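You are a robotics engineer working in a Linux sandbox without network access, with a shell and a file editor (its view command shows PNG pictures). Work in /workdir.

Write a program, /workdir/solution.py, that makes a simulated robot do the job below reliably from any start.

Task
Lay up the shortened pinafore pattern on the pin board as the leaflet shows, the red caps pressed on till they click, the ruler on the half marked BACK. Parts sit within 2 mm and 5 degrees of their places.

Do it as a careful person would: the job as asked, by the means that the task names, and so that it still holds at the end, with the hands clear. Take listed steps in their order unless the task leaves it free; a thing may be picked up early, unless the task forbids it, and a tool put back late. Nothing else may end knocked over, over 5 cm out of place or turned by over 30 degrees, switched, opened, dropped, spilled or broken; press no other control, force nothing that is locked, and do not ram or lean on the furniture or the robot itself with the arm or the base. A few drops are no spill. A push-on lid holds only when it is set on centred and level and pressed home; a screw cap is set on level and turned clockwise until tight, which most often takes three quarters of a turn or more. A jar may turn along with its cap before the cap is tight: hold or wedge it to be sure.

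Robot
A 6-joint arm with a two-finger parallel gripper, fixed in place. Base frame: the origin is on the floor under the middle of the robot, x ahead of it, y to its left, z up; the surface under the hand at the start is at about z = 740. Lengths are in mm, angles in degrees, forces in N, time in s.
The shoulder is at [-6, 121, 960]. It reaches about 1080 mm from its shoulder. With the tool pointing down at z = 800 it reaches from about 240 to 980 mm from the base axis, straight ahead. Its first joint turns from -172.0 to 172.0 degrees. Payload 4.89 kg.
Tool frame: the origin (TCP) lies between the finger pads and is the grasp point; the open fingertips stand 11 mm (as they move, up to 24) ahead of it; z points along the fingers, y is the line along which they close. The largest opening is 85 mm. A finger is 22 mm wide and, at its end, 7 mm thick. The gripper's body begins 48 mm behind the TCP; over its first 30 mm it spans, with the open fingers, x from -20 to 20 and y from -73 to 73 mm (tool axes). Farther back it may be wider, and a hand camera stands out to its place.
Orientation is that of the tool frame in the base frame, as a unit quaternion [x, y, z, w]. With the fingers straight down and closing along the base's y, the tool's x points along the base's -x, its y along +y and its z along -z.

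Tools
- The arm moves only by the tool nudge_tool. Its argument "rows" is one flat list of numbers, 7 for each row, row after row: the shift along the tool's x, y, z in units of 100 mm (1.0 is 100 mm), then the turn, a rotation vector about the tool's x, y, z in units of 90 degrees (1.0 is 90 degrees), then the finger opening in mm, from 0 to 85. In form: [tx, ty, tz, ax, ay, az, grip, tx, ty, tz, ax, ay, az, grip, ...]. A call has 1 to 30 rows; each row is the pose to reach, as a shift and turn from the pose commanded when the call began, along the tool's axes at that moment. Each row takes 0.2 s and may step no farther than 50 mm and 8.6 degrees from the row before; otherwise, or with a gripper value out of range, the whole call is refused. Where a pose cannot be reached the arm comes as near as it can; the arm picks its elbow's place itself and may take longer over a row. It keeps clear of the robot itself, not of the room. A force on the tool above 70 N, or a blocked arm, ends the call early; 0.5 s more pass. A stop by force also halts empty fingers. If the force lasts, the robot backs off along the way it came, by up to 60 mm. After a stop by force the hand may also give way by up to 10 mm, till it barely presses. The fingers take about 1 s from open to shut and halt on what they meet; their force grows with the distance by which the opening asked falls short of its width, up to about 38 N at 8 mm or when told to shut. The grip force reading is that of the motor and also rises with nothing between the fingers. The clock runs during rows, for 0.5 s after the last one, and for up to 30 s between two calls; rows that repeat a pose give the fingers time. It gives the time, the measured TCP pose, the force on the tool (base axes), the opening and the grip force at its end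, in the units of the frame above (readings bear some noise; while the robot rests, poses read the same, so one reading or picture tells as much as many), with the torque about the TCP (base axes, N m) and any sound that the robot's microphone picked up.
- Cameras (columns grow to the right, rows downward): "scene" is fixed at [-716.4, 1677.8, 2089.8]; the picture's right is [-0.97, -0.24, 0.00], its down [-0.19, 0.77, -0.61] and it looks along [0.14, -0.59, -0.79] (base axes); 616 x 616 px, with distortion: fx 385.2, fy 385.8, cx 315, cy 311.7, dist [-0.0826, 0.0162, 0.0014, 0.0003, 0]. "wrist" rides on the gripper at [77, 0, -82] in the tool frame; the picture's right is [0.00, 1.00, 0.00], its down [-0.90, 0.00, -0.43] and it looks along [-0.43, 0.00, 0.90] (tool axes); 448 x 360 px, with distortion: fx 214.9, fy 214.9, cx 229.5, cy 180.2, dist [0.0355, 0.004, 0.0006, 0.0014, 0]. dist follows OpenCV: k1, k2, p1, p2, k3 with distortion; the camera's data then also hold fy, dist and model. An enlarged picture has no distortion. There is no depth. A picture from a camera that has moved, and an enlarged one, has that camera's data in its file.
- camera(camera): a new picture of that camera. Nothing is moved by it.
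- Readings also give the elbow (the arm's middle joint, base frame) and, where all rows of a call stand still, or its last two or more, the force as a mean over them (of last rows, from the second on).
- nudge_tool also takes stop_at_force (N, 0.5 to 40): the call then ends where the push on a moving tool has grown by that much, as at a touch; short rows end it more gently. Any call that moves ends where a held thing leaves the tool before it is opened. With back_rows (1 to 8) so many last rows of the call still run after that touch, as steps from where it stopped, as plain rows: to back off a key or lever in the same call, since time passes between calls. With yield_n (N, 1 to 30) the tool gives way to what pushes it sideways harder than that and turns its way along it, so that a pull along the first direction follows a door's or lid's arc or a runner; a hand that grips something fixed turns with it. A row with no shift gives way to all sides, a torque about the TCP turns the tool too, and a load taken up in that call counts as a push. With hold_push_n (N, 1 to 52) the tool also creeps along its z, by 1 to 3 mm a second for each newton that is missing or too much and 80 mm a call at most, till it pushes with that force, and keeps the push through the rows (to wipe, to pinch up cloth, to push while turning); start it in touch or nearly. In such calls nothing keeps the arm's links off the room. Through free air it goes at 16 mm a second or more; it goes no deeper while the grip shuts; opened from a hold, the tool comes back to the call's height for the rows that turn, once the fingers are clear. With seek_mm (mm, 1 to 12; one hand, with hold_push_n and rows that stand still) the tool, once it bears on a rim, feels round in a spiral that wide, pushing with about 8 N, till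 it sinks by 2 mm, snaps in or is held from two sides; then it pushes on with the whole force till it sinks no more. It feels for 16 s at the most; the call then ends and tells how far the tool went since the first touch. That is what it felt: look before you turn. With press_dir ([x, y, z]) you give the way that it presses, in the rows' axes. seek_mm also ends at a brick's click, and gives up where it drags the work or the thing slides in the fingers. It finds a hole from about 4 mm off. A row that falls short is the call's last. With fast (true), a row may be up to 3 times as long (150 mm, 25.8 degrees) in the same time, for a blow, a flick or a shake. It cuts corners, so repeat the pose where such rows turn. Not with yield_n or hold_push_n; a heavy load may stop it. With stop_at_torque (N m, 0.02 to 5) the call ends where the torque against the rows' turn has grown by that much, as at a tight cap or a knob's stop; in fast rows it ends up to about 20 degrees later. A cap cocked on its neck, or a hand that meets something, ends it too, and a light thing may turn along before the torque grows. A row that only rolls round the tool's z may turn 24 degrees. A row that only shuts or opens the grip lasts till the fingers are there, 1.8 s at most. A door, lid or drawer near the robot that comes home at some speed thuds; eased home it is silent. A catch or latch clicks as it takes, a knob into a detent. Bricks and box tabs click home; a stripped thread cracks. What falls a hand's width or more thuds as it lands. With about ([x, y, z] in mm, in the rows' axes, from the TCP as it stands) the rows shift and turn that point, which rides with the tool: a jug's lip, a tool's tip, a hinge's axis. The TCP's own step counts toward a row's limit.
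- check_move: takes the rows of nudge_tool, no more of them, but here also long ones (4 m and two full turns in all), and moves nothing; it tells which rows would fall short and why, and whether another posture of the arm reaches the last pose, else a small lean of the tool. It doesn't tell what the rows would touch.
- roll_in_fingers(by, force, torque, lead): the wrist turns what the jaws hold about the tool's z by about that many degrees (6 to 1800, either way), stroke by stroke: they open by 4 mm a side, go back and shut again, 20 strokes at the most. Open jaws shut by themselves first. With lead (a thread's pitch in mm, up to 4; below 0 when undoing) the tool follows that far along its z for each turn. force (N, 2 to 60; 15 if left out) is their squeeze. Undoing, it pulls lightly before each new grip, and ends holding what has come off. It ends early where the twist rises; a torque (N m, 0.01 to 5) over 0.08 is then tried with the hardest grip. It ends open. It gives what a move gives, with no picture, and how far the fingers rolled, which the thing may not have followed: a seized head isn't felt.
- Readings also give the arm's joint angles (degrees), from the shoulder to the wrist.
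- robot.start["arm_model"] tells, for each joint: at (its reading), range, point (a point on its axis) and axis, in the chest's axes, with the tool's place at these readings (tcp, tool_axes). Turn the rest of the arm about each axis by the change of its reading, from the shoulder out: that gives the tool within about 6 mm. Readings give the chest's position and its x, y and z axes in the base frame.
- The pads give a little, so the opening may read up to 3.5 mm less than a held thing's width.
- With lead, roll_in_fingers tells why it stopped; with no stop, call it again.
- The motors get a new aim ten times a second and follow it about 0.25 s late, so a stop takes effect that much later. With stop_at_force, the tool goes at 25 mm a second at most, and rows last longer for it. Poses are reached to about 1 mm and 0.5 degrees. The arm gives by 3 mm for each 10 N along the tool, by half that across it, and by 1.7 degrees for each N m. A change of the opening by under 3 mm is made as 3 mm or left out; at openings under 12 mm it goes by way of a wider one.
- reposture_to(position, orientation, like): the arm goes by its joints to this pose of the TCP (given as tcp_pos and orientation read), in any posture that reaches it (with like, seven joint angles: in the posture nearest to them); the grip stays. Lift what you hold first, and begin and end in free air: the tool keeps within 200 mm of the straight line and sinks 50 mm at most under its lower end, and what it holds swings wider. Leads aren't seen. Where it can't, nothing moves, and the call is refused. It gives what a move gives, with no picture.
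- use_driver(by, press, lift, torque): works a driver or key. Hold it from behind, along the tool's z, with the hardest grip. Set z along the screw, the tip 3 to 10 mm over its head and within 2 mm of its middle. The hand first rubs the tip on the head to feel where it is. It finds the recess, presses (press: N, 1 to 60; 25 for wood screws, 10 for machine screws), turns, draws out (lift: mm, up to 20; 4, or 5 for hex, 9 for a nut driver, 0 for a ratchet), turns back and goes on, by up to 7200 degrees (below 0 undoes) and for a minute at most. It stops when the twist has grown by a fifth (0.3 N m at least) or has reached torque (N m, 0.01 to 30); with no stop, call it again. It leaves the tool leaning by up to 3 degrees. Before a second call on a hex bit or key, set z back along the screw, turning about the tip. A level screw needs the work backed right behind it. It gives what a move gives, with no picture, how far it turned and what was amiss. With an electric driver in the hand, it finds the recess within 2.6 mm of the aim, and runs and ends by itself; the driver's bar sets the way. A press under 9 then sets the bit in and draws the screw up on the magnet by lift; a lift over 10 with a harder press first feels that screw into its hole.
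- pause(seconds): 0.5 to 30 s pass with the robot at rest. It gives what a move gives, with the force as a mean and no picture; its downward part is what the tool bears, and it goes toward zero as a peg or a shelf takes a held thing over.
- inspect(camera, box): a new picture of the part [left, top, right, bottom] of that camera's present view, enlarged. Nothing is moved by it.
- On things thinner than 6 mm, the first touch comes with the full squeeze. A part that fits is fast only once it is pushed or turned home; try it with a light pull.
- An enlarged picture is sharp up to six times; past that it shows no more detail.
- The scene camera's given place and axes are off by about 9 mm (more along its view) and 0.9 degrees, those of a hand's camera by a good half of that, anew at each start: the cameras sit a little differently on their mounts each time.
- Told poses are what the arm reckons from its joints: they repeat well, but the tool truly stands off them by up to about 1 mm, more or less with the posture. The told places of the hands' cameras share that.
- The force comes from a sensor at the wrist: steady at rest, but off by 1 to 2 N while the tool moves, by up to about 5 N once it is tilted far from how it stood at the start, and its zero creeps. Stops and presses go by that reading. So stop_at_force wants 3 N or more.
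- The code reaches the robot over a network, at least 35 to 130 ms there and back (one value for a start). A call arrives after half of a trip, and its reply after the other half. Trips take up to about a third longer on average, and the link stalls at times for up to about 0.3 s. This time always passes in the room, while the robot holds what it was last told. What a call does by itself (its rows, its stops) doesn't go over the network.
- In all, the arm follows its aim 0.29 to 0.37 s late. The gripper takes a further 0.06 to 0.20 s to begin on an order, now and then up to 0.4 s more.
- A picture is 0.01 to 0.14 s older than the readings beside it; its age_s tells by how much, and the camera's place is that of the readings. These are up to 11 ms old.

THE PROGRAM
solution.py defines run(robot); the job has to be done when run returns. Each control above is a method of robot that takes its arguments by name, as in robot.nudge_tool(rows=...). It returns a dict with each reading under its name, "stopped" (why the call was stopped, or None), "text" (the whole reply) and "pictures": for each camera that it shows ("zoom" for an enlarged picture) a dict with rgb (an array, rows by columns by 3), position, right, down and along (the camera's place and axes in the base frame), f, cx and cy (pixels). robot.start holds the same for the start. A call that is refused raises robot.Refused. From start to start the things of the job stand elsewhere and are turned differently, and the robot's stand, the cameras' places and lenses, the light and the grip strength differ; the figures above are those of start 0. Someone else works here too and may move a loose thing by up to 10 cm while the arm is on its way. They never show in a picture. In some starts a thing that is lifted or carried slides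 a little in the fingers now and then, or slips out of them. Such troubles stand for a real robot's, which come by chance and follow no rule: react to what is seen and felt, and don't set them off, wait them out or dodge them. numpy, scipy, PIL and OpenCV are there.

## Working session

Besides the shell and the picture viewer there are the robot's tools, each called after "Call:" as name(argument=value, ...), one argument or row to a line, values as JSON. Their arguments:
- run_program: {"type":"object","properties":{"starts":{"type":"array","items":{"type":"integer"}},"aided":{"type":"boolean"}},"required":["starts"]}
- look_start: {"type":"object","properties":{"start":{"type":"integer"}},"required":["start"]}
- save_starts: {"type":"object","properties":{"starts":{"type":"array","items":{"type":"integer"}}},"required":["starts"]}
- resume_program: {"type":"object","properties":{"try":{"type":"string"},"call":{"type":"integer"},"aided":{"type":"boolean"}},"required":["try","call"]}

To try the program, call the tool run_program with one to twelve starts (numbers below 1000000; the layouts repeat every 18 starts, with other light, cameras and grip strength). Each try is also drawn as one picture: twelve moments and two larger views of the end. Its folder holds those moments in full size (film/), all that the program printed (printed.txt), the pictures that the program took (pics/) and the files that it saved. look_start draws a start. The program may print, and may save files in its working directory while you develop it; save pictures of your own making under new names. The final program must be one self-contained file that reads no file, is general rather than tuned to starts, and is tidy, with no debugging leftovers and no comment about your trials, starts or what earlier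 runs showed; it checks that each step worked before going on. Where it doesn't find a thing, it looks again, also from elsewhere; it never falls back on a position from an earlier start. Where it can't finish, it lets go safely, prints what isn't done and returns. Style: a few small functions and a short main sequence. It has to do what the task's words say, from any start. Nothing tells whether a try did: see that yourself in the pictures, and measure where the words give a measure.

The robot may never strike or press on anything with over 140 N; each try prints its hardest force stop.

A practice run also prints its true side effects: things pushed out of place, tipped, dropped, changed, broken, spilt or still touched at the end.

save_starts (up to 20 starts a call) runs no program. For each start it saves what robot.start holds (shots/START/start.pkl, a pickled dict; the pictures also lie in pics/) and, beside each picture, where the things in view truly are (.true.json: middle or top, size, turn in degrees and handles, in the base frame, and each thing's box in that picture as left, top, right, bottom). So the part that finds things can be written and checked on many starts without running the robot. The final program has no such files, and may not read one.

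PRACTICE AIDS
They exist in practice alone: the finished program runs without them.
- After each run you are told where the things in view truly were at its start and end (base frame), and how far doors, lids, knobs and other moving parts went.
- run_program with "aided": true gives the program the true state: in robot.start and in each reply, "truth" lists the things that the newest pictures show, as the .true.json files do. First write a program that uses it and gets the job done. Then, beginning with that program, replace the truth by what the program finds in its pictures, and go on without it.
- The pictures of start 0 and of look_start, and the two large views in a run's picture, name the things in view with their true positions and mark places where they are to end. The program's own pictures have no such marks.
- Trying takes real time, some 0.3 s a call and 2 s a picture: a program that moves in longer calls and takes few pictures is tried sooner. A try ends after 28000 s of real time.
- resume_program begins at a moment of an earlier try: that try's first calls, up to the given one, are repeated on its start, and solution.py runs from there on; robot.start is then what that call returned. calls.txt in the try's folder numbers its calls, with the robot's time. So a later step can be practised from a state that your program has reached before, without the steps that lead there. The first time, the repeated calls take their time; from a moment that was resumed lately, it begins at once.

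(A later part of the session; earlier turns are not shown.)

```bash
cd /workdir && cat src/g_grasp.py src/h_steps.py
```

```text
# ---------------------------------------------------------------- choosing a grasp

Grasp = collections.namedtuple('Grasp', 'tool width opening cost')
Move = collections.namedtuple('Move', 'grasp start goal')


def pinch(width, yaw, lean, low, aside):
    """The TCP's pose for a thing at the origin, with the fingertips' lowest corners `low` over its underside."""
    tips = (aside, 0, low + FINGER_HALF * abs(np.sin(np.radians(lean))))
    return spin(z=yaw) @ pose(tips) @ spin(y=lean) @ DOWNWARD @ pose((0, 0, -fingertip(width)))


def pinches(width, height, yaws, lows, shifts=(0,), resting=np.eye(4)):
    """Grasps that are aimed at a point this high, for a thing that rests in that pose."""
    leans = (0, 10, -10, 20, -20, 30, -30, 35, -35, 40, -40, 45, 50)
    for yaw, lean, low, shift, play in itertools.product(yaws, leans, lows, shifts, (6, 3)):
        aside = (low + FINGER_HALF * abs(np.sin(np.radians(lean))) - height) * np.tan(np.radians(lean)) + shift
        cost = abs(lean) / 8 + (low - lows[0]) / 2 + abs(shift) / 3 + (6 - play) / 2
        yield Grasp(inv(resting) @ pinch(width, yaw, lean, low, aside), width, width + 2 * play, cost)


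def turning_pinches():
    """Slanted grasps of a cap that clear the table both where it stands and where it lies."""
    for resting, slant, side in itertools.product((np.eye(4), ON_ITS_HEAD), (35, 45, 55), (1, -1)):
        aside = FINGER_HALF * np.cos(np.radians(slant)) + 1.6 - CAP_RADIUS
        tool = inv(resting) @ pinch(2 * CAP_RADIUS, 0, side * slant, 1.6, side * aside)
        yield Grasp(tool, 2 * CAP_RADIUS, 2 * CAP_RADIUS + 12, 0)


def grasps(part):
    if part.kind == 'bar':
        return [*pinches(18, 4, (90,), (1.6, 3.2), (0, 8, -8)), *pinches(56, 4, (0,), (1.6, 3.2), (0, 5, -5))]
    if part.kind == 'cap':
        shifts, width = (0, 5, -5), 2 * CAP_RADIUS
        return [*pinches(width, CAP_HEIGHT / 2, (0,), (2.5, 6, 10.5), shifts), *turning_pinches(),
                *pinches(width, CAP_RADIUS, (0, 180), (1.6, 3.5), shifts, ON_ITS_SIDE),
                *pinches(CAP_HEIGHT, CAP_RADIUS, (90, 270), (1.6, 3.5), shifts, ON_ITS_SIDE)]
    return list(pinches(15, KNOB_TOP - 3, bearing(part.holes[1] - part.holes[0]) + np.arange(0, 360, 15), (6, 10)))


def clearance(tool, grasp, points):
    """How near the points come to the fingers, the gripper's body or the camera; below 0 where they are in the way."""
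    x, y, z = carry(inv(tool), points).T
    back = fingertip(grasp.width) - z
    outside = abs(y) - np.minimum(grasp.opening / 2 + 7 + 0.7 * np.maximum(back - 12, 0), 75)
    fingers = np.maximum.reduce([-3 * back, abs(x) - FINGER_HALF - 0.4 * np.clip(back - 30, 0, 25), outside])
    body = np.maximum(z + 72, np.hypot(x, y) - 52)
    camera = np.maximum.reduce([z + 70, abs(x - 55) - 52, abs(y) - 28])
    return np.minimum.reduce([fingers, body, camera]).min()


def easiest(bench, grasp, poses, points):
    """The (cost, pose) pair of the part's pose at which this grasp is easiest; the cost is infinite if it suits none."""
    best = (np.inf, None)
    for at in poses:
        tool = at @ grasp.tool
        cost = ((180 - tilt_of(tool)) / 22) ** 2
        if tilt_of(tool) > 120 and cost < best[0] and in_reach(tool) and bench.has_room(tool):
            stance = posture(tool)
            cost += (stance.roll / 140) ** 4 + max(0, stance.stretch - 803) / 4
            room = clearance(tool, grasp, points) if cost < best[0] else 0
            if room > 0.8:
                best = min(best, (cost + max(0, 4.5 - room), at), key=lambda pair: pair[0])
    return best


def beside(part, at, points):
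    """The points without those of the pins in the part's holes."""
    local = carry(inv(at), points)
    return points[(local[:, 2] < 2) | (np.linalg.norm(local[:, None, :2] - part.holes[:, :2], axis=2).min(axis=1) > 4.5)]


def plan(bench, part, at, goals, most_lean=180):
    """The best move that takes the part from its pose to one of the goals, or None; setbacks vary the choice."""
    near_start, near_goal = (beside(part, end, bench.obstacles(end[:3, 3], at)) for end in (at, goals[0]))
    least, move, dice = np.inf, None, np.random.default_rng(bench.setbacks)
    for grasp in sorted(grasps(part), key=lambda grasp: grasp.cost):
        hidden = max(0, -carry(inv(grasp.tool), part.holes)[:, 0].min()) / 60
        cost = grasp.cost + hidden + dice.uniform(0, 2 * min(bench.setbacks, 4))
        if cost < least and 180 - tilt_of(grasp.tool) <= most_lean:
            taking, start = easiest(bench, grasp, part.alike(at), near_start)
            leaving, goal = easiest(bench, grasp, goals if start is not None else [], near_goal)
            if cost + taking + leaving < least:
                least, move = cost + taking + leaving, Move(grasp, start, goal)
    return move


def plan_regrasp(bench, part, at):
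    """A move that sets the part down where it is easier to take: upright, or else a cap on its side."""
    spot = bench.free_spot(part, at[:3, 3])
    for resting in (np.eye(4), ON_ITS_SIDE)[:1 + (part.kind == 'cap')]:
        goals = [spot @ spin(z=yaw) @ resting @ spin(z=half) for yaw in range(0, 360, 15)
                 for half in ((0, 180) if resting is ON_ITS_SIDE else (0,))]
        move = plan(bench, part, at, goals)
        if move is not None:
            return move
    raise Trouble(f'there is no way to take the {part.name}')


# ---------------------------------------------------------------- the steps

HOVER, OVER_THE_PINS, ATTEMPTS = 45.0, 25.0, 10


def let_go(bench, opening):
    """Opens the fingers and draws them back; notes where the part was left."""
    arm = bench.arm
    if arm.held:
        bench.loose.insert(0, (arm.held[0], arm.at @ arm.held[1]))
    arm.set_grip(min(opening, WIDE_OPEN))
    arm.held = None
    arm.go(line(arm.aim, arm.aim @ pose((0, 0, -25)), 8))


def lift(bench, height):
    """Lifts the held part, but lets go of it if it sticks."""
    arm, part = bench.arm, bench.arm.held[0]
    if arm.feel(raised(arm.aim, height), 6, 4) > 5:
        let_go(bench, arm.grip + 16)
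        raise Trouble(f'the {part.name} did not come along')


def pick(bench, part, at, move):
    """Takes the part, after a last look that it is still there, and lifts it."""
    arm, grasp = bench.arm, move.grasp
    tool = move.start @ grasp.tool
    arm.travel(tool @ pose((0, 0, -36)), bench.floor(), grasp.opening)
    arm.settle(tool @ pose((0, 0, -36)))
    if support([arm.look(carry(at, part.surface()))], part, at, within=1.6) < 0.5:
        raise Trouble(f'the {part.name} is no longer where it was')
    if arm.feel(tool, 5) > 3:
        raise Trouble(f'the fingers met something on their way to the {part.name}')
    arm.set_grip(grasp.width - 8)
    if not grasp.width - 4.5 < arm.opening < grasp.width + 2.5:
        let_go(bench, grasp.opening)
        raise Trouble(f'the fingers did not get hold of the {part.name}')
    arm.held = part, inv(arm.at) @ move.start
    bench.forget(at)
    lift(bench, 24)


def set_down(bench, goal, opening):
    """Lowers the held part onto a free place till it touches, and lets go."""
    arm = bench.arm
    over = arm.above(goal @ inv(arm.held[1]), bench.ground(goal[None, :2, 3])[0] + 18)
    arm.travel(over, bench.floor())
    arm.feel(raised(over, -22), 4, 1.0)
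    let_go(bench, opening)


def fetch(bench, part):
    """Takes the part so that it can go on its pins, setting it down in between as often as that takes."""
    for _ in range(5):
        at = bench.find(part)
        move = plan(bench, part, at, part.alike(bench.place_of(part)), 12 if part.kind == 'cap' else 22)
        if move is not None:
            pick(bench, part, at, move)
            return move
        move = plan_regrasp(bench, part, at)
        pick(bench, part, at, move)
        set_down(bench, move.goal, move.grasp.opening)
    raise Trouble(f'no grasp of the {part.name} fits its place')


def measure_held(bench):
    """Measures the held part in the fingers, and the pins under it."""
    arm = bench.arm
    part, held = arm.held
    view = arm.look(carry(arm.at @ held, part.surface()))
    starts = tilted(arm.at @ held, KNOB_TOP - 3, (3, 6, 10) if part.knob else ())
    starts += [arm.at @ pose(slide) @ held for slide in ((0, 0, 4), (4, 0, 0), (-4, 0, 0), (0, 0, 8))]
    share, at = best_fit([view], part, starts, slack=(10,) * 6 if part.knob else (10, 10, 0.4, 2, 2, 10), reach=2.5)
    if share < 0.55:
        raise Trouble(f'the {part.name} does not show in the fingers')
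    arm.held = part, inv(arm.at) @ at
    bench.track_board([arm.look(bench.place_of(part)[:3, 3] + ring(130, 8))], bench.on_board() + [(part, at)])


def align(bench, turn):
    """Brings the held part straight over its pins; gives the TCP's pose at which it will be in its place."""
    arm, part = bench.arm, bench.arm.held[0]
    for look in range(4):
        if look:
            measure_held(bench)
        seated = bench.place_of(part) @ turn @ inv(arm.held[1])
        hover = raised(seated, HOVER - part.seat[2, 3])
        way = carry(hover @ arm.held[1], part.holes) - carry(arm.at @ arm.held[1], part.holes)
        if not look:
            arm.travel(hover, bench.floor())
        arm.settle(hover)
        if look and np.all(abs(way) < (1.3, 1.3, 3)):
            break
    return seated


def put_on_pins(bench, move):
    """Lowers the held part onto its pins; where it meets them instead, lifts it and aims again."""
    arm, part = bench.arm, bench.arm.held[0]
    turn = inv(bench.place_of(part)) @ move.goal
    for _ in range(3):
        seated = align(bench, turn)
        arm.feel(raised(seated, OVER_THE_PINS - part.seat[2, 3]), 5)
        arm.feel(raised(seated, -1.5), 5, 0.9)
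        if (arm.at - seated)[2, 3] < 2.8:
            return let_go(bench, move.grasp.opening)
        lift(bench, HOVER - part.seat[2, 3] - (arm.at - seated)[2, 3])
    raise Trouble(f'the {part.name} does not go down on its pins')


def press_home(bench, cap):
    """Presses on the cap with the shut fingertips, harder and harder till it clicks."""
    arm = bench.arm
    top = bench.place_of(cap)[:3, 3] + [0, 0, CAP_HEIGHT + fingertip(0)]
    tool = pose(top, (0, 0, bearing(top - SHOULDER))) @ DOWNWARD
    arm.travel(raised(tool, 10), bench.floor(), 0)
    arm.settle(raised(tool, 10))
    for depth in (2, 5, 8, 11, 14):
        if not arm.clicked:
            arm.feel(raised(tool, -depth), 30, 0.8)
    arm.go(line(arm.aim, raised(tool, 10), 5))
    if not arm.clicked:
        raise Trouble(f'the {cap.name} did not click')


def free_hand(bench):
    """Sets what is still in the fingers on a free place, or notes where it fell."""
    arm = bench.arm
    if arm.held:
        arm.set_grip(arm.grip)
        part, at = arm.held[0], arm.at @ arm.held[1]
        if arm.opening > arm.grip + 3:
            spot = bench.free_spot(part, at[:3, 3])
            swing = spin(z=bearing(spot[:3, 3] - SHOULDER) - bearing(at[:3, 3] - SHOULDER))
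            set_down(bench, spot @ swing @ pose(-at[:3, 3]) @ at, arm.opening + 10)
        else:
            bench.loose.insert(0, (part, pose((*at[:2, 3], bench.ground(at[None, :2, 3])[0]))))
            arm.held = None
    arm.rise(bench.floor())


def lay_up(bench, part):
    """Puts the part in its place till it is seen there, beginning anew after each mishap."""
    bench.arm.clicked, upset = False, False
    for bench.setbacks in range(ATTEMPTS):
        try:
            if upset:
                free_hand(bench)
                bench.follow_board()
            upset = False
            if bench.setbacks and bench.shows_in_place(part):
                if part.kind == 'cap':
                    press_home(bench, part)
                return bench.note_laid(part)
            put_on_pins(bench, fetch(bench, part))
        except Trouble as trouble:
            print(f'Trying again: {trouble}.')
            upset = True
    raise Trouble(f'the {part.name} could not be laid up')


def withdraw(bench):
    """Leaves the hand empty and clear of the work."""
    try:
        free_hand(bench)
        bench.arm.rise(bench.floor() + 60)
    except Trouble as trouble:
        print(f'The hand is not clear: {trouble}.')


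def run(robot):
    bench = Bench(Arm(robot))
    try:
        bench.find_board()
        bench.survey()
        for part in bench.parts:
            lay_up(bench, part)
        print('The pattern is laid up.')
    except Trouble as trouble:
        print(f'Stopped: {trouble}. Not done:', ', '.join(part.name for part in bench.parts if part not in bench.laid))
    withdraw(bench)
```

```bash
cd /workdir && cat src/a_geom.py src/b_shapes.py src/c_vision.py src/d_arm.py
```

```text
"""Lays up the shortened pinafore pattern on the pin board.

The hand camera finds the parts by their shapes and is calibrated on the board.
Each part is measured in the fingers against the pins before it is lowered, and
checked where it lies afterwards. Poses are 4 x 4 matrices; mm, degrees and N.
"""
import collections
import copy
import itertools

import cv2
import numpy as np
from scipy.spatial.transform import Rotation


class Trouble(Exception):
    """A step did not work out."""


# ---------------------------------------------------------------- poses

def pose(shift=(0, 0, 0), turn=(0, 0, 0)):
    """The pose with this origin and this rotation vector."""
    matrix = np.eye(4)
    matrix[:3, :3] = Rotation.from_rotvec(turn, degrees=True).as_matrix()
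    matrix[:3, 3] = shift
    return matrix


def spin(x=0.0, y=0.0, z=0.0):
    return pose(turn=(x, y, z))


def turn_of(matrix):
    return Rotation.from_matrix(matrix[:3, :3]).as_rotvec(degrees=True)


def carry(matrix, points):
    return np.asarray(points, float) @ matrix[:3, :3].T + matrix[:3, 3]


def raised(matrix, height):
    return pose((0, 0, height)) @ matrix


def tilt_of(matrix):
    return np.degrees(np.arccos(np.clip(matrix[2, 2], -1, 1)))


def bearing(vector):
    return np.degrees(np.arctan2(vector[1], vector[0]))


def levelled(matrix):
    return pose(matrix[:3, 3], (0, 0, bearing(matrix[:3, 0])))


def unit(vectors):
    return vectors / np.maximum(np.linalg.norm(vectors, axis=-1, keepdims=True), 1e-9)


inv = np.linalg.inv


# ---------------------------------------------------------------- the kit
# Sizes are in the board's frame: the origin is the middle of its face, x runs
# towards the half marked BACK and y towards the shoulder straps.

def ring(radius, count, z=0.0, centre=(0, 0)):
    angles = np.arange(count) * 2 * np.pi / count
    return np.c_[centre[0] + radius * np.cos(angles), centre[1] + radius * np.sin(angles), np.full(count, z)]


def turned(profile, centre=(0, 0)):
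    """Points on a round body with this profile of (radius, height)."""
    return np.vstack([ring(radius, 36, z, centre) for radius, z in profile])


def box(length, width, centre=(0, 0), yaw=0.0):
    corners = np.array([[-1, -1, 0], [1, -1, 0], [1, 1, 0], [-1, 1, 0]]) * [length / 2, width / 2, 0]
    return carry(pose((*centre, 0), (0, 0, yaw)), corners)[:, :2]


def grid(middle, half_size, pitch):
    steps = np.arange(-half_size, half_size + 0.1, pitch)
    return np.stack(np.meshgrid(steps, steps), axis=2).reshape(-1, 2) + middle[:2]


def inside(outline, points):
    """Which of the 2D points lie within the outline."""
    a, b = outline[:, None], np.roll(outline, -1, axis=0)[:, None]
    spans = (a[..., 1] > points[:, 1]) != (b[..., 1] > points[:, 1])
    share = (points[:, 1] - a[..., 1]) / np.where(spans, b[..., 1] - a[..., 1], 1)
    return np.sum(spans & (points[:, 0] < a[..., 0] + share * (b[..., 0] - a[..., 0])), axis=0) % 2 == 1


def behind(eye, points, layers):
    """Which points are hidden from the eye by one of the level (outline, height) layers."""
    hidden = np.zeros(len(points), bool)
    for outline, z in layers:
        part = (z - eye[2]) / (points[:, 2] - eye[2])
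        hidden |= (part < 1) & inside(outline, (eye + part[:, None] * (points - eye))[:, :2])
    return hidden


def along_outline(corners, pitch):
    """Evenly spaced points of a closed outline and its outward normals there."""
    corners = np.array(corners, float)
    if cv2.contourArea(corners.astype(np.float32), True) < 0:
        corners = corners[::-1]
    points, normals = [], []
    for a, b in zip(corners, np.roll(corners, -1, axis=0)):
        count = max(1, round(np.linalg.norm(b - a) / pitch))
        points += [a + (b - a) * (i + 0.5) / count for i in range(count)]
        normals += [unit(b - a)[::-1] * [1, -1]] * count
    return np.array(points), np.array(normals)


class Shape:
    """A thing as the camera sees it: a plate with holes, and round bodies on it.

    Its own frame is the board's as it lies in its place, moved to `seat`.
    """

    def __init__(self, name, kind, seat, outline=None, thick=0.0, holes=(), bodies=(), pitch=2.5):
        self.name, self.kind, self.thick, self.bodies = name, kind, thick, list(bodies)
        self.seat, self.model = pose(seat), kind if kind in ('bar', 'cap') else name
        self.holes = np.array([(x - seat[0], y - seat[1], 0) for x, y in holes] or [(0, 0, 0)], float)
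        self.rim = self.out = np.zeros((0, 3))
        self.outline = ring(CAP_RADIUS, 12)[:, :2]
        if outline is not None:
            self.outline = np.array(outline, float) - seat[:2]
            points, normals = along_outline(self.outline, pitch)
            self.rim = np.c_[points, np.full(len(points), thick)]
            self.out = np.c_[normals, np.zeros(len(points))]
        self.outer, self.radius = len(self.rim), np.linalg.norm(self.outline, axis=1).max()
        for hole in self.holes[:len(holes)]:
            self.rim = np.vstack([self.rim, ring(HOLE_RADIUS, 14, thick, hole)])
            self.out = np.vstack([self.out, -ring(1, 14)])
        self.clear = np.ones(len(self.rim), bool)
        self.knob = [(ring(8.5, 12)[:, :2], z) for z in (20, 12, 4) if bodies is KNOB]
        self.layers = self.knob + [(self.outline * 1.05, z) for z in ((CAP_HEIGHT, 9, 0) if kind == 'cap' else (thick,))]

    def surface(self):
        """Points all over the top of the thing."""
        cells = grid((0, 0), self.radius, 4)
        cells = cells[inside(self.outline, cells)]
        return np.vstack([np.c_[cells, np.full(len(cells), self.thick)], self.rim, *(body for body, _ in self.bodies)])

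    def alike(self, at):
        """The poses that cannot be told from this one."""
        step = {'cap': 15, 'bar': 180, 'ruler': 180}.get(self.kind, 360)
        return [at @ spin(z=yaw) for yaw in range(0, 360, step)]

    def edges(self, eye):
        """Points of the edges that show from `eye`, the way the edges run there, and their leeway in height.

        Of a thin wall, either the top or the foot shows best, depending on the light.
        """
        wall = np.sum((eye - self.rim) * self.out, axis=1) > 0
        leeway = wall * (self.thick == PLATE) * PLATE / 2
        runs = np.cross([0, 0, 1], self.out)
        top = self.clear & ~behind(eye, self.rim, self.knob)
        foot = self.clear & wall & (np.arange(len(self.rim)) < self.outer) & (self.thick > PLATE)
        points = [(self.rim - np.outer(leeway, [0, 0, 1]))[top], self.rim[foot] * [1, 1, 0]]
        ways = [runs[top], runs[foot]]
        for body, lowest in self.bodies:
            hull = silhouette(body, eye)
            for a, b in zip(hull, np.roll(hull, -1, axis=0)):
                count = int(np.linalg.norm(b - a) / 1.5) + 1
                if max(a[2], b[2]) > lowest:
                    points.append(a + np.outer((np.arange(count) + 0.5) / count, b - a))
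                    ways.append(np.tile(unit(b - a), (count, 1)))
        points = np.vstack(points)
        return points, np.vstack(ways), np.pad(leeway[top], (0, len(points) - top.sum()))


def silhouette(body, eye):
    """The points of a convex body that make its outline as seen from `eye`."""
    ahead = unit(body.mean(axis=0) - eye)
    across = np.linalg.svd(ahead[None])[2][1:]
    flat = (body - eye) @ across.T / ((body - eye) @ ahead)[:, None]
    return body[cv2.convexHull((flat * 1000).astype(np.float32), returnPoints=False)[:, 0]]


def mirrored(points, side):
    return [(side * x, y) for x, y in points]


HOLE_RADIUS, CAP_RADIUS, CAP_HEIGHT = 3.0, 8.0, 17.5
PLATE, BAR_THICK, BOARD_EDGE, BOARD_THICK, MAT_THICK, KNOB_TOP = 2.5, 8.0, 12.0, 14.0, 9.0, 22.0
TALL_PINS, TALL = [(20, -0.4), (20, -36.4)], 22.5
INNER_PINS, INNER = [(60.3, 26.5), (97.7, -66.25)], 12.5
OUTER_PINS, OUTER = [(80.3, 41.0), (122.25, -62.85)], 10.5
PINS = [(side * x, y, top) for pins, top in ((TALL_PINS, TALL), (INNER_PINS, INNER), (OUTER_PINS, OUTER))
        for x, y in pins for side in (1, -1)]

ARMHOLE = [(4, -17.9), (78, -17.9), (60.1, 56.3), (51.2, 61.7), (47.5, 65.2), (44.8, 69.8), (43.3, 74.4),
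           (42.1, 81), (41.7, 88), (41.8, 96), (43, 110.5), (26.1, 113.5), (23.4, 99.2)]
NECKLINE = {1: [(21.9, 91.7), (19.5, 85.2), (17.1, 81.2), (14.3, 77.9), (9.5, 74.8), (4, 72.6)],
            -1: [(20.6, 79.7), (18.8, 72.6), (16.8, 68.6), (13.1, 64.8), (8.9, 62.4), (4, 60.5)]}
SKIRT = [(4, -19), (90.6, -19), (118.2, -87.5), (104, -91.6), (90.5, -95), (75.4, -98.2), (60.6, -100.6),
         (48, -102), (35.3, -103), (20, -103.4), (4, -103.4)]
STRIP = [(62.4, 53.3), (79.3, -17.4), (91.1, -17.4), (119.3, -87), (140.2, -78.5), (83.5, 61.8)]
KNOB = [(turned([(6, 16), (7.4, 17.8), (7.4, 20), (6.8, 21.3), (5.5, 22)]), 0)]
CAP = [(turned([(7.9, 0), (7.9, 8), (7.9, 16), (7.3, 17.1), (4, 17.5)]), -1)]
ON_ITS_SIDE, ON_ITS_HEAD = pose((-CAP_HEIGHT / 2, 0, CAP_RADIUS), (0, 90, 0)), pose((0, 0, CAP_HEIGHT), (0, 180, 0))

BOARD = Shape('pin board', 'board', (0, 0, -BOARD_THICK), box(320, 250, (0, -0.5)), BOARD_EDGE, pitch=5, bodies=[
    (turned([(2.45, BOARD_THICK + top - 8), (2.45, BOARD_THICK + top - 3.5), (1.25, BOARD_THICK + top)], (x, y))[::2],
     BOARD_THICK + top - 7) for x, y, top in PINS])
BOARD.clear = (abs(BOARD.rim[:, 0]) > 70) | (BOARD.rim[:, 1] > 0)  # the title runs close along the rest


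def the_parts():
    """The parts in the order of the leaflet's steps."""
    halves = (('front', -1), ('back', 1))
    parts = [Shape(f'{half} bodice', 'template', (side * 27, 42.7, 0), mirrored(ARMHOLE + NECKLINE[side], side),
                   PLATE, mirrored([TALL_PINS[0], INNER_PINS[0]], side), KNOB) for half, side in halves]
    parts += [Shape(f'{half} skirt', 'template', (side * 50, -67.4, 0), mirrored(SKIRT, side),
                    PLATE, mirrored([TALL_PINS[1], INNER_PINS[1]], side), KNOB) for half, side in halves]
    parts += [Shape(f'{half} side strip', 'strip', (side * 103, -10.2, 0), mirrored(STRIP, side),
                    PLATE, mirrored(OUTER_PINS, side), KNOB) for half, side in halves]
    parts += [Shape(f'{half} joining bar', 'bar', (side * 20, -18.4, PLATE), box(18, 56, (side * 20, -18.4)),
                    BAR_THICK, mirrored(TALL_PINS, side), pitch=1.5) for half, side in halves]
    parts += [Shape(f'{half} {piece} cap', 'cap', (side * x, y, PLATE + BAR_THICK), bodies=CAP)
              for half, side in halves for piece, (x, y) in zip(('bodice', 'skirt'), TALL_PINS)]
    middle = np.mean(INNER_PINS, axis=0)
    return parts + [Shape('seam ruler', 'ruler', (*middle, PLATE), box(20, 150, middle, 22), PLATE, INNER_PINS, KNOB)]


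# ---------------------------------------------------------------- measuring in pictures

def fingertip(opening):
    """How far the fingertips stand ahead of the TCP at this opening."""
    return np.interp(opening, (0, 16, 30, 50, 70, 85), (24.2, 24.3, 23.5, 21, 16.3, 11))


class View:
    """An undistorted picture of the hand camera, with the hand's pose and opening."""

    def __init__(self, picture, tool, opening):
        self.rgb = cv2.GaussianBlur(picture['rgb'].astype(np.float32), (0, 0), 0.7)
        self.f, self.centre = picture['f'], np.array([picture['cx'], picture['cy']])
        self.told = pose(picture['position'])
        axes = np.c_[picture['right'], picture['down'], picture['along']]
        self.told[:3, :3] = Rotation.from_matrix(axes).as_matrix()
        self.camera, self.tool, self.opening = self.told, tool, opening

    def project(self, points):
        local = carry(inv(self.camera), points)
        return self.centre + self.f * local[:, :2] / np.maximum(local[:, 2:], 1)

    def colours(self, pixels):
        pixels = pixels.astype(np.float32)
        return cv2.remap(self.rgb, pixels[..., 0], pixels[..., 1], cv2.INTER_LINEAR, borderMode=cv2.BORDER_REPLICATE)

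    def shows(self, points):
        """Which points are inside the picture and not behind the gripper."""
        pixels = self.project(points)
        clear = np.all((pixels > 4) & (pixels < np.array(self.rgb.shape[1::-1]) - 5), axis=1)
        eye = carry(inv(self.tool), self.camera[:3, 3])
        rays = carry(inv(self.tool), points) - eye
        for x in (13, 6, 0, -6, -12):
            part = (x - eye[0]) / np.minimum(rays[:, 0], -1e-6)
            y, back = abs(eye[1] + part * rays[:, 1]), fingertip(self.opening) - eye[2] - part * rays[:, 2]
            side = y - self.opening / 2
            outer_side = np.interp(back, (9, 10, 37, 42, 43, 63), (8.5, 13.5, 13.5, 18, 32, 45))
            clear &= ~((part < 1) & (back > 0) & ((side > -1.5) | (back > 48)) & (side < outer_side))
        return clear


def covered(view, points, things):
    """Which points are hidden behind one of the (shape, pose) things."""
    hidden = np.zeros(len(points), bool)
    for shape, at in things:
        hidden |= behind(carry(inv(at), view.camera[:3, 3]), carry(inv(at), points), shape.layers)
    return hidden


def edge_gaps(view, shape, at, reach, things=()):
    """Looks for the shape's edges within `reach` mm of where the pose puts them.

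    Gives the edge points, the directions across the edges and how far off each
    edge was found; NaN where none was.
    """
    eye = view.camera[:3, 3]
    points, ways, leeway = shape.edges(carry(inv(at), eye))
    points, ways = carry(at, points), ways @ at[:3, :3].T
    keep = view.shows(points) & ~covered(view, points, things)
    points, ways = points[keep], ways[keep]
    if not len(points):
        return points, ways, np.zeros(0)
    across = unit(np.cross(points - eye, ways))
    leeway = leeway[keep] * abs(across @ at[:3, 2])
    pixels = view.project(points)
    run = unit(view.project(points + 0.1 * ways) - pixels)
    normal = run[:, ::-1] * [1, -1]
    scale = np.sum((view.project(points + 0.1 * across) - pixels) * normal, axis=1) * 10
    width = np.maximum((reach + leeway) * abs(scale), 1.5)
    steps = np.arange(-np.ceil(width.max()) - 2, np.ceil(width.max()) + 2.1, 0.5)
    lines = pixels[:, None] + steps[:, None] * normal[:, None]
    profile = sum(view.colours(lines + side * run[:, None]) for side in (-1.5, 0, 1.5)) / 3
    slope = np.linalg.norm(profile[:, 2:] - profile[:, :-2], axis=2)
    before, here, after, steps = slope[:, :-2], slope[:, 1:-1], slope[:, 2:], steps[2:-2]
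    peaks = (here >= before) & (here > after) & (here > 4) & (abs(steps) <= width[:, None])
    merit = peaks * np.sqrt(here) * np.exp(-(steps / width[:, None]) ** 2)
    best = np.arange(len(points)), merit.argmax(axis=1)
    bend = np.maximum(2 * here - before - after, 1e-6)[best]
    gaps = (steps[best[1]] + 0.25 * (after - before)[best] / bend) / scale
    return points, across, np.where(peaks[best], gaps - np.clip(gaps, -leeway, leeway), np.nan)


def support(views, shape, at, things=(), within=0.5):
    """The share of the shape's visible edges that the pictures show in their place."""
    gaps = np.concatenate([edge_gaps(view, shape, at, within * 1.5, things)[2] for view in views])
    return np.sum(abs(gaps) < within) / max(len(gaps), 25)


def fit(views, shape, at, reach=4.0, slack=(20, 20, 20, 20, 20, 20), things=(), mount=None):
    """Moves the pose till the shape's edges lie on those in the pictures.

    `slack` is how far the pose may be off, along and about the base axes. With
    `mount`, the camera's error on its mount is fitted too, and set in place.
    """
    first, size = at, 6 if mount is None else 12
    stiff = 1 / np.r_[slack[:3], np.radians(slack[3:]), 20, 20, 20, np.radians([2, 2, 2])][:size]
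    for width in np.geomspace(reach, 0.7, 8).tolist() + [0.7]:
        drift = np.r_[at[:3, 3] - first[:3, 3], np.radians(turn_of(at @ inv(first))), np.zeros(6)][:size]
        rows, goals = [np.diag(stiff)], [-drift * stiff]
        for view in views:
            points, across, gaps = edge_gaps(view, shape, at, width, things)
            points, across, gaps = (values[np.isfinite(gaps)] for values in (points, across, gaps))
            weight = np.where(gaps == 0, 0.1, 0.5) / np.hypot(0.3 * width, gaps) / max(1, 1.5 * width)
            axes, eye = view.camera[:3, :3], view.camera[:3, 3]
            slopes = np.c_[across, np.cross(points - at[:3, 3], across),
                           -across @ axes, -np.cross(points - eye, across) @ axes]
            rows.append(slopes[:, :size] * weight[:, None])
            goals.append(gaps * weight)
        step = np.linalg.lstsq(np.vstack(rows), np.concatenate(goals), rcond=None)[0]
        at = pose(at[:3, 3] + step[:3], np.degrees(step[3:6])) @ pose(-at[:3, 3]) @ at
        if mount is not None:
            mount[:] = mount @ pose(step[6:9], np.degrees(step[9:]))
            for view in views:
                view.camera = view.told @ mount
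    return at


# ---------------------------------------------------------------- the arm

SHOULDER, ARM_OFFSET, WRIST_LINK, HAND_LENGTH, FULL_STRETCH = np.array([60, 0, 960]), 134, 100, 242, 813
DOWNWARD, WIDE_OPEN, FINGER_HALF = spin(y=180), 85.0, 11.0

Posture = collections.namedtuple('Posture', 'swing stretch roll wrist')


def posture(tool):
    """The first joint's angle, the arm's stretch, the last joint's angle and the wrist's two joints at this pose."""
    wrist = tool[:3, 3] - HAND_LENGTH * tool[:3, 2] - SHOULDER
    swing = np.arctan2(wrist[1], wrist[0]) - np.arcsin(min(1, ARM_OFFSET / np.hypot(*wrist[:2])))
    hinge = np.array([-np.sin(swing), np.cos(swing), 0])
    joints = np.array([wrist, wrist - WRIST_LINK * unit(np.cross(tool[:3, 2], hinge))])
    stretch = np.linalg.norm(joints[1] - ARM_OFFSET * hinge)
    return Posture(np.degrees(swing), stretch, bearing((hinge @ tool[:3, 1], hinge @ tool[:3, 0])), joints + SHOULDER)


def in_reach(tool, spare=0.0):
    stance = posture(tool)
    return 240 < stance.stretch < FULL_STRETCH - spare and abs(stance.roll) < 166


def coordinates(tool):
    """Position, lean and yaw of a pose; the yaw counts the way the last joint can go."""
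    axis = np.cross([0, 0, -1], tool[:3, 2])
    lean = unit(axis) * (180 - tilt_of(tool))
    yaw, stance = bearing((pose(turn=-lean) @ tool @ DOWNWARD)[:3, 0]), posture(tool)
    return np.r_[tool[:3, 3], lean, yaw + 360 * round((stance.swing - stance.roll - yaw) / 360)]


def line(start, goal, step):
    """Poses on the straight way to the goal, at most `step` mm and 7 degrees apart."""
    first, way = coordinates(start), coordinates(goal) - coordinates(start)
    count = int(max(np.linalg.norm(way[:3]) / step, (np.linalg.norm(way[3:6]) + abs(way[6])) / 7)) + 1
    stops = first + np.outer(np.arange(1, count + 1) / count, way)
    return [pose(stop[:3], stop[3:6]) @ spin(z=stop[6]) @ DOWNWARD for stop in stops]


class Arm:
    """Moves the hand and takes its pictures.

    `at` is the TCP's pose as read, `aim` as commanded; `held` is the part in the fingers and its pose there.
    """

    def __init__(self, robot):
        self.robot, self.grip, self.held, self.clicked = robot, WIDE_OPEN, None, False
        self.read(robot.start)
        self.lens = View(robot.start['pictures']['wrist'], self.at, self.opening)
        self.bracket = inv(self.at) @ self.lens.told
        self.mount, self.aim = np.eye(4), self.at

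    def read(self, reply):
        self.at = pose(reply['tcp_pos'], Rotation.from_quat(reply['orientation']).as_rotvec(degrees=True))
        self.opening, self.force = reply['grip_width'], np.array(reply['wrist_force'])
        self.clicked |= 'snap' in reply['text'] or 'click' in reply['text']
        return reply

    def off(self, goal):
        """How far the hand is from the pose, with a degree counted as 1.5 mm."""
        error = inv(goal) @ self.at
        return max(*abs(error[:3, 3]), *abs(turn_of(error)) * 1.5)

    def follow(self, poses, **options):
        """Goes through the poses; tells whether it was stopped on the way."""
        for batch in (poses[first:first + 30] for first in range(0, len(poses), 30)):
            steps = [inv(self.aim) @ goal for goal in batch]
            rows = [float(value) for step in steps for value in (*step[:3, 3] / 100, *turn_of(step) / 90, self.grip)]
            try:
                stopped = self.read(self.robot.nudge_tool(rows=rows, **options))['stopped'] is not None
            except self.robot.Refused as refusal:
                raise Trouble(f'a move was refused ({refusal})') from refusal
            self.aim = self.at if stopped else batch[-1]
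            if stopped:
                return True
        return False

    def go(self, poses):
        """Goes through poses in free air."""
        stopped = self.follow(poses)
        if self.off(self.aim) > 1:
            self.aim = self.at
        if stopped or self.off(poses[-1]) > 10:
            raise Trouble('the hand was stopped on its way')

    def feel(self, goal, force, step=2.0):
        """Goes slowly to the pose, till it pushes with that force; gives how far it fell short."""
        self.follow(line(self.aim, goal, step), stop_at_force=force)
        return np.linalg.norm(self.at[:3, 3] - goal[:3, 3])

    def settle(self, goal):
        """Goes to the pose in free air, as closely as the arm can."""
        self.go(line(self.aim, goal, 30))
        for _ in range(2):
            if self.off(goal) > 0.55:
                self.aim = self.at
                self.go([goal])

    def above(self, tool, floor):
        """The pose, raised as far as it takes to keep the hand and what it holds over the floor."""
        tips = np.c_[box(2 * FINGER_HALF, self.opening + 16), np.full(4, fingertip(0))]
        points = np.vstack([tips, ring(50, 8, -78), ring(25, 8, -72, (80, 0))])
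        if self.held:
            points = np.vstack([points, carry(self.held[1], self.held[0].surface())])
        return raised(tool, max(0, floor - carry(tool, points)[:, 2].min()))

    def rise(self, floor):
        clear = self.above(self.aim, floor)
        if clear[2, 3] > self.aim[2, 3] + 3:
            self.go(line(self.aim, clear, 25))

    def travel(self, goal, floor, opening=None):
        """Goes up, across over the floor and down to the pose, and sets the opening on the way across."""
        self.rise(floor)
        self.grip = self.grip if opening is None else opening
        way = [self.above(tool, floor) for tool in line(self.aim, self.above(goal, floor), 35)]
        self.go(way)
        if way[-1][2, 3] > goal[2, 3] + 1:
            self.go(line(self.aim, goal, 25))

    def set_grip(self, opening):
        self.grip = opening
        self.follow([self.aim] * 3)

    def look(self, points):
        """A picture that frames the points, taken at rest."""
        self.read(self.robot.pause(seconds=0.5))
        self.lens.camera, size = self.at @ self.bracket @ self.mount, np.array(self.lens.rgb.shape[1::-1], float)
        pixels = np.clip(self.lens.project(points), 0, size)
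        span = size * np.clip(np.max((np.ptp(pixels, axis=0) + 16) / size), 1 / 5, 1)
        low = np.clip((pixels.min(axis=0) + pixels.max(axis=0) - span) / 2, 0, size - span)
        reply = self.robot.inspect(camera='wrist', box=[int(value) for value in (*low, *(low + span))])
        view = View(reply['pictures']['zoom'], self.at, self.opening)
        view.camera = view.told @ self.mount
        return view

    def viewpoint(self, target, distance, yaw=None, slant=11.0, aside=0.0):
        """A pose from which the camera sees the target clear of the fingers, more aslant if it is far."""
        yaw = bearing(target - SHOULDER) if yaw is None else yaw
        for angle in np.arange(slant, 60, 3):
            camera = pose(target, (0, 0, yaw)) @ spin(y=-angle) @ pose((0, aside, distance))
            tool = camera @ spin(y=11) @ DOWNWARD @ pose(-self.bracket[:3, 3])
            if in_reach(tool, 3):
                return tool
        return None
```

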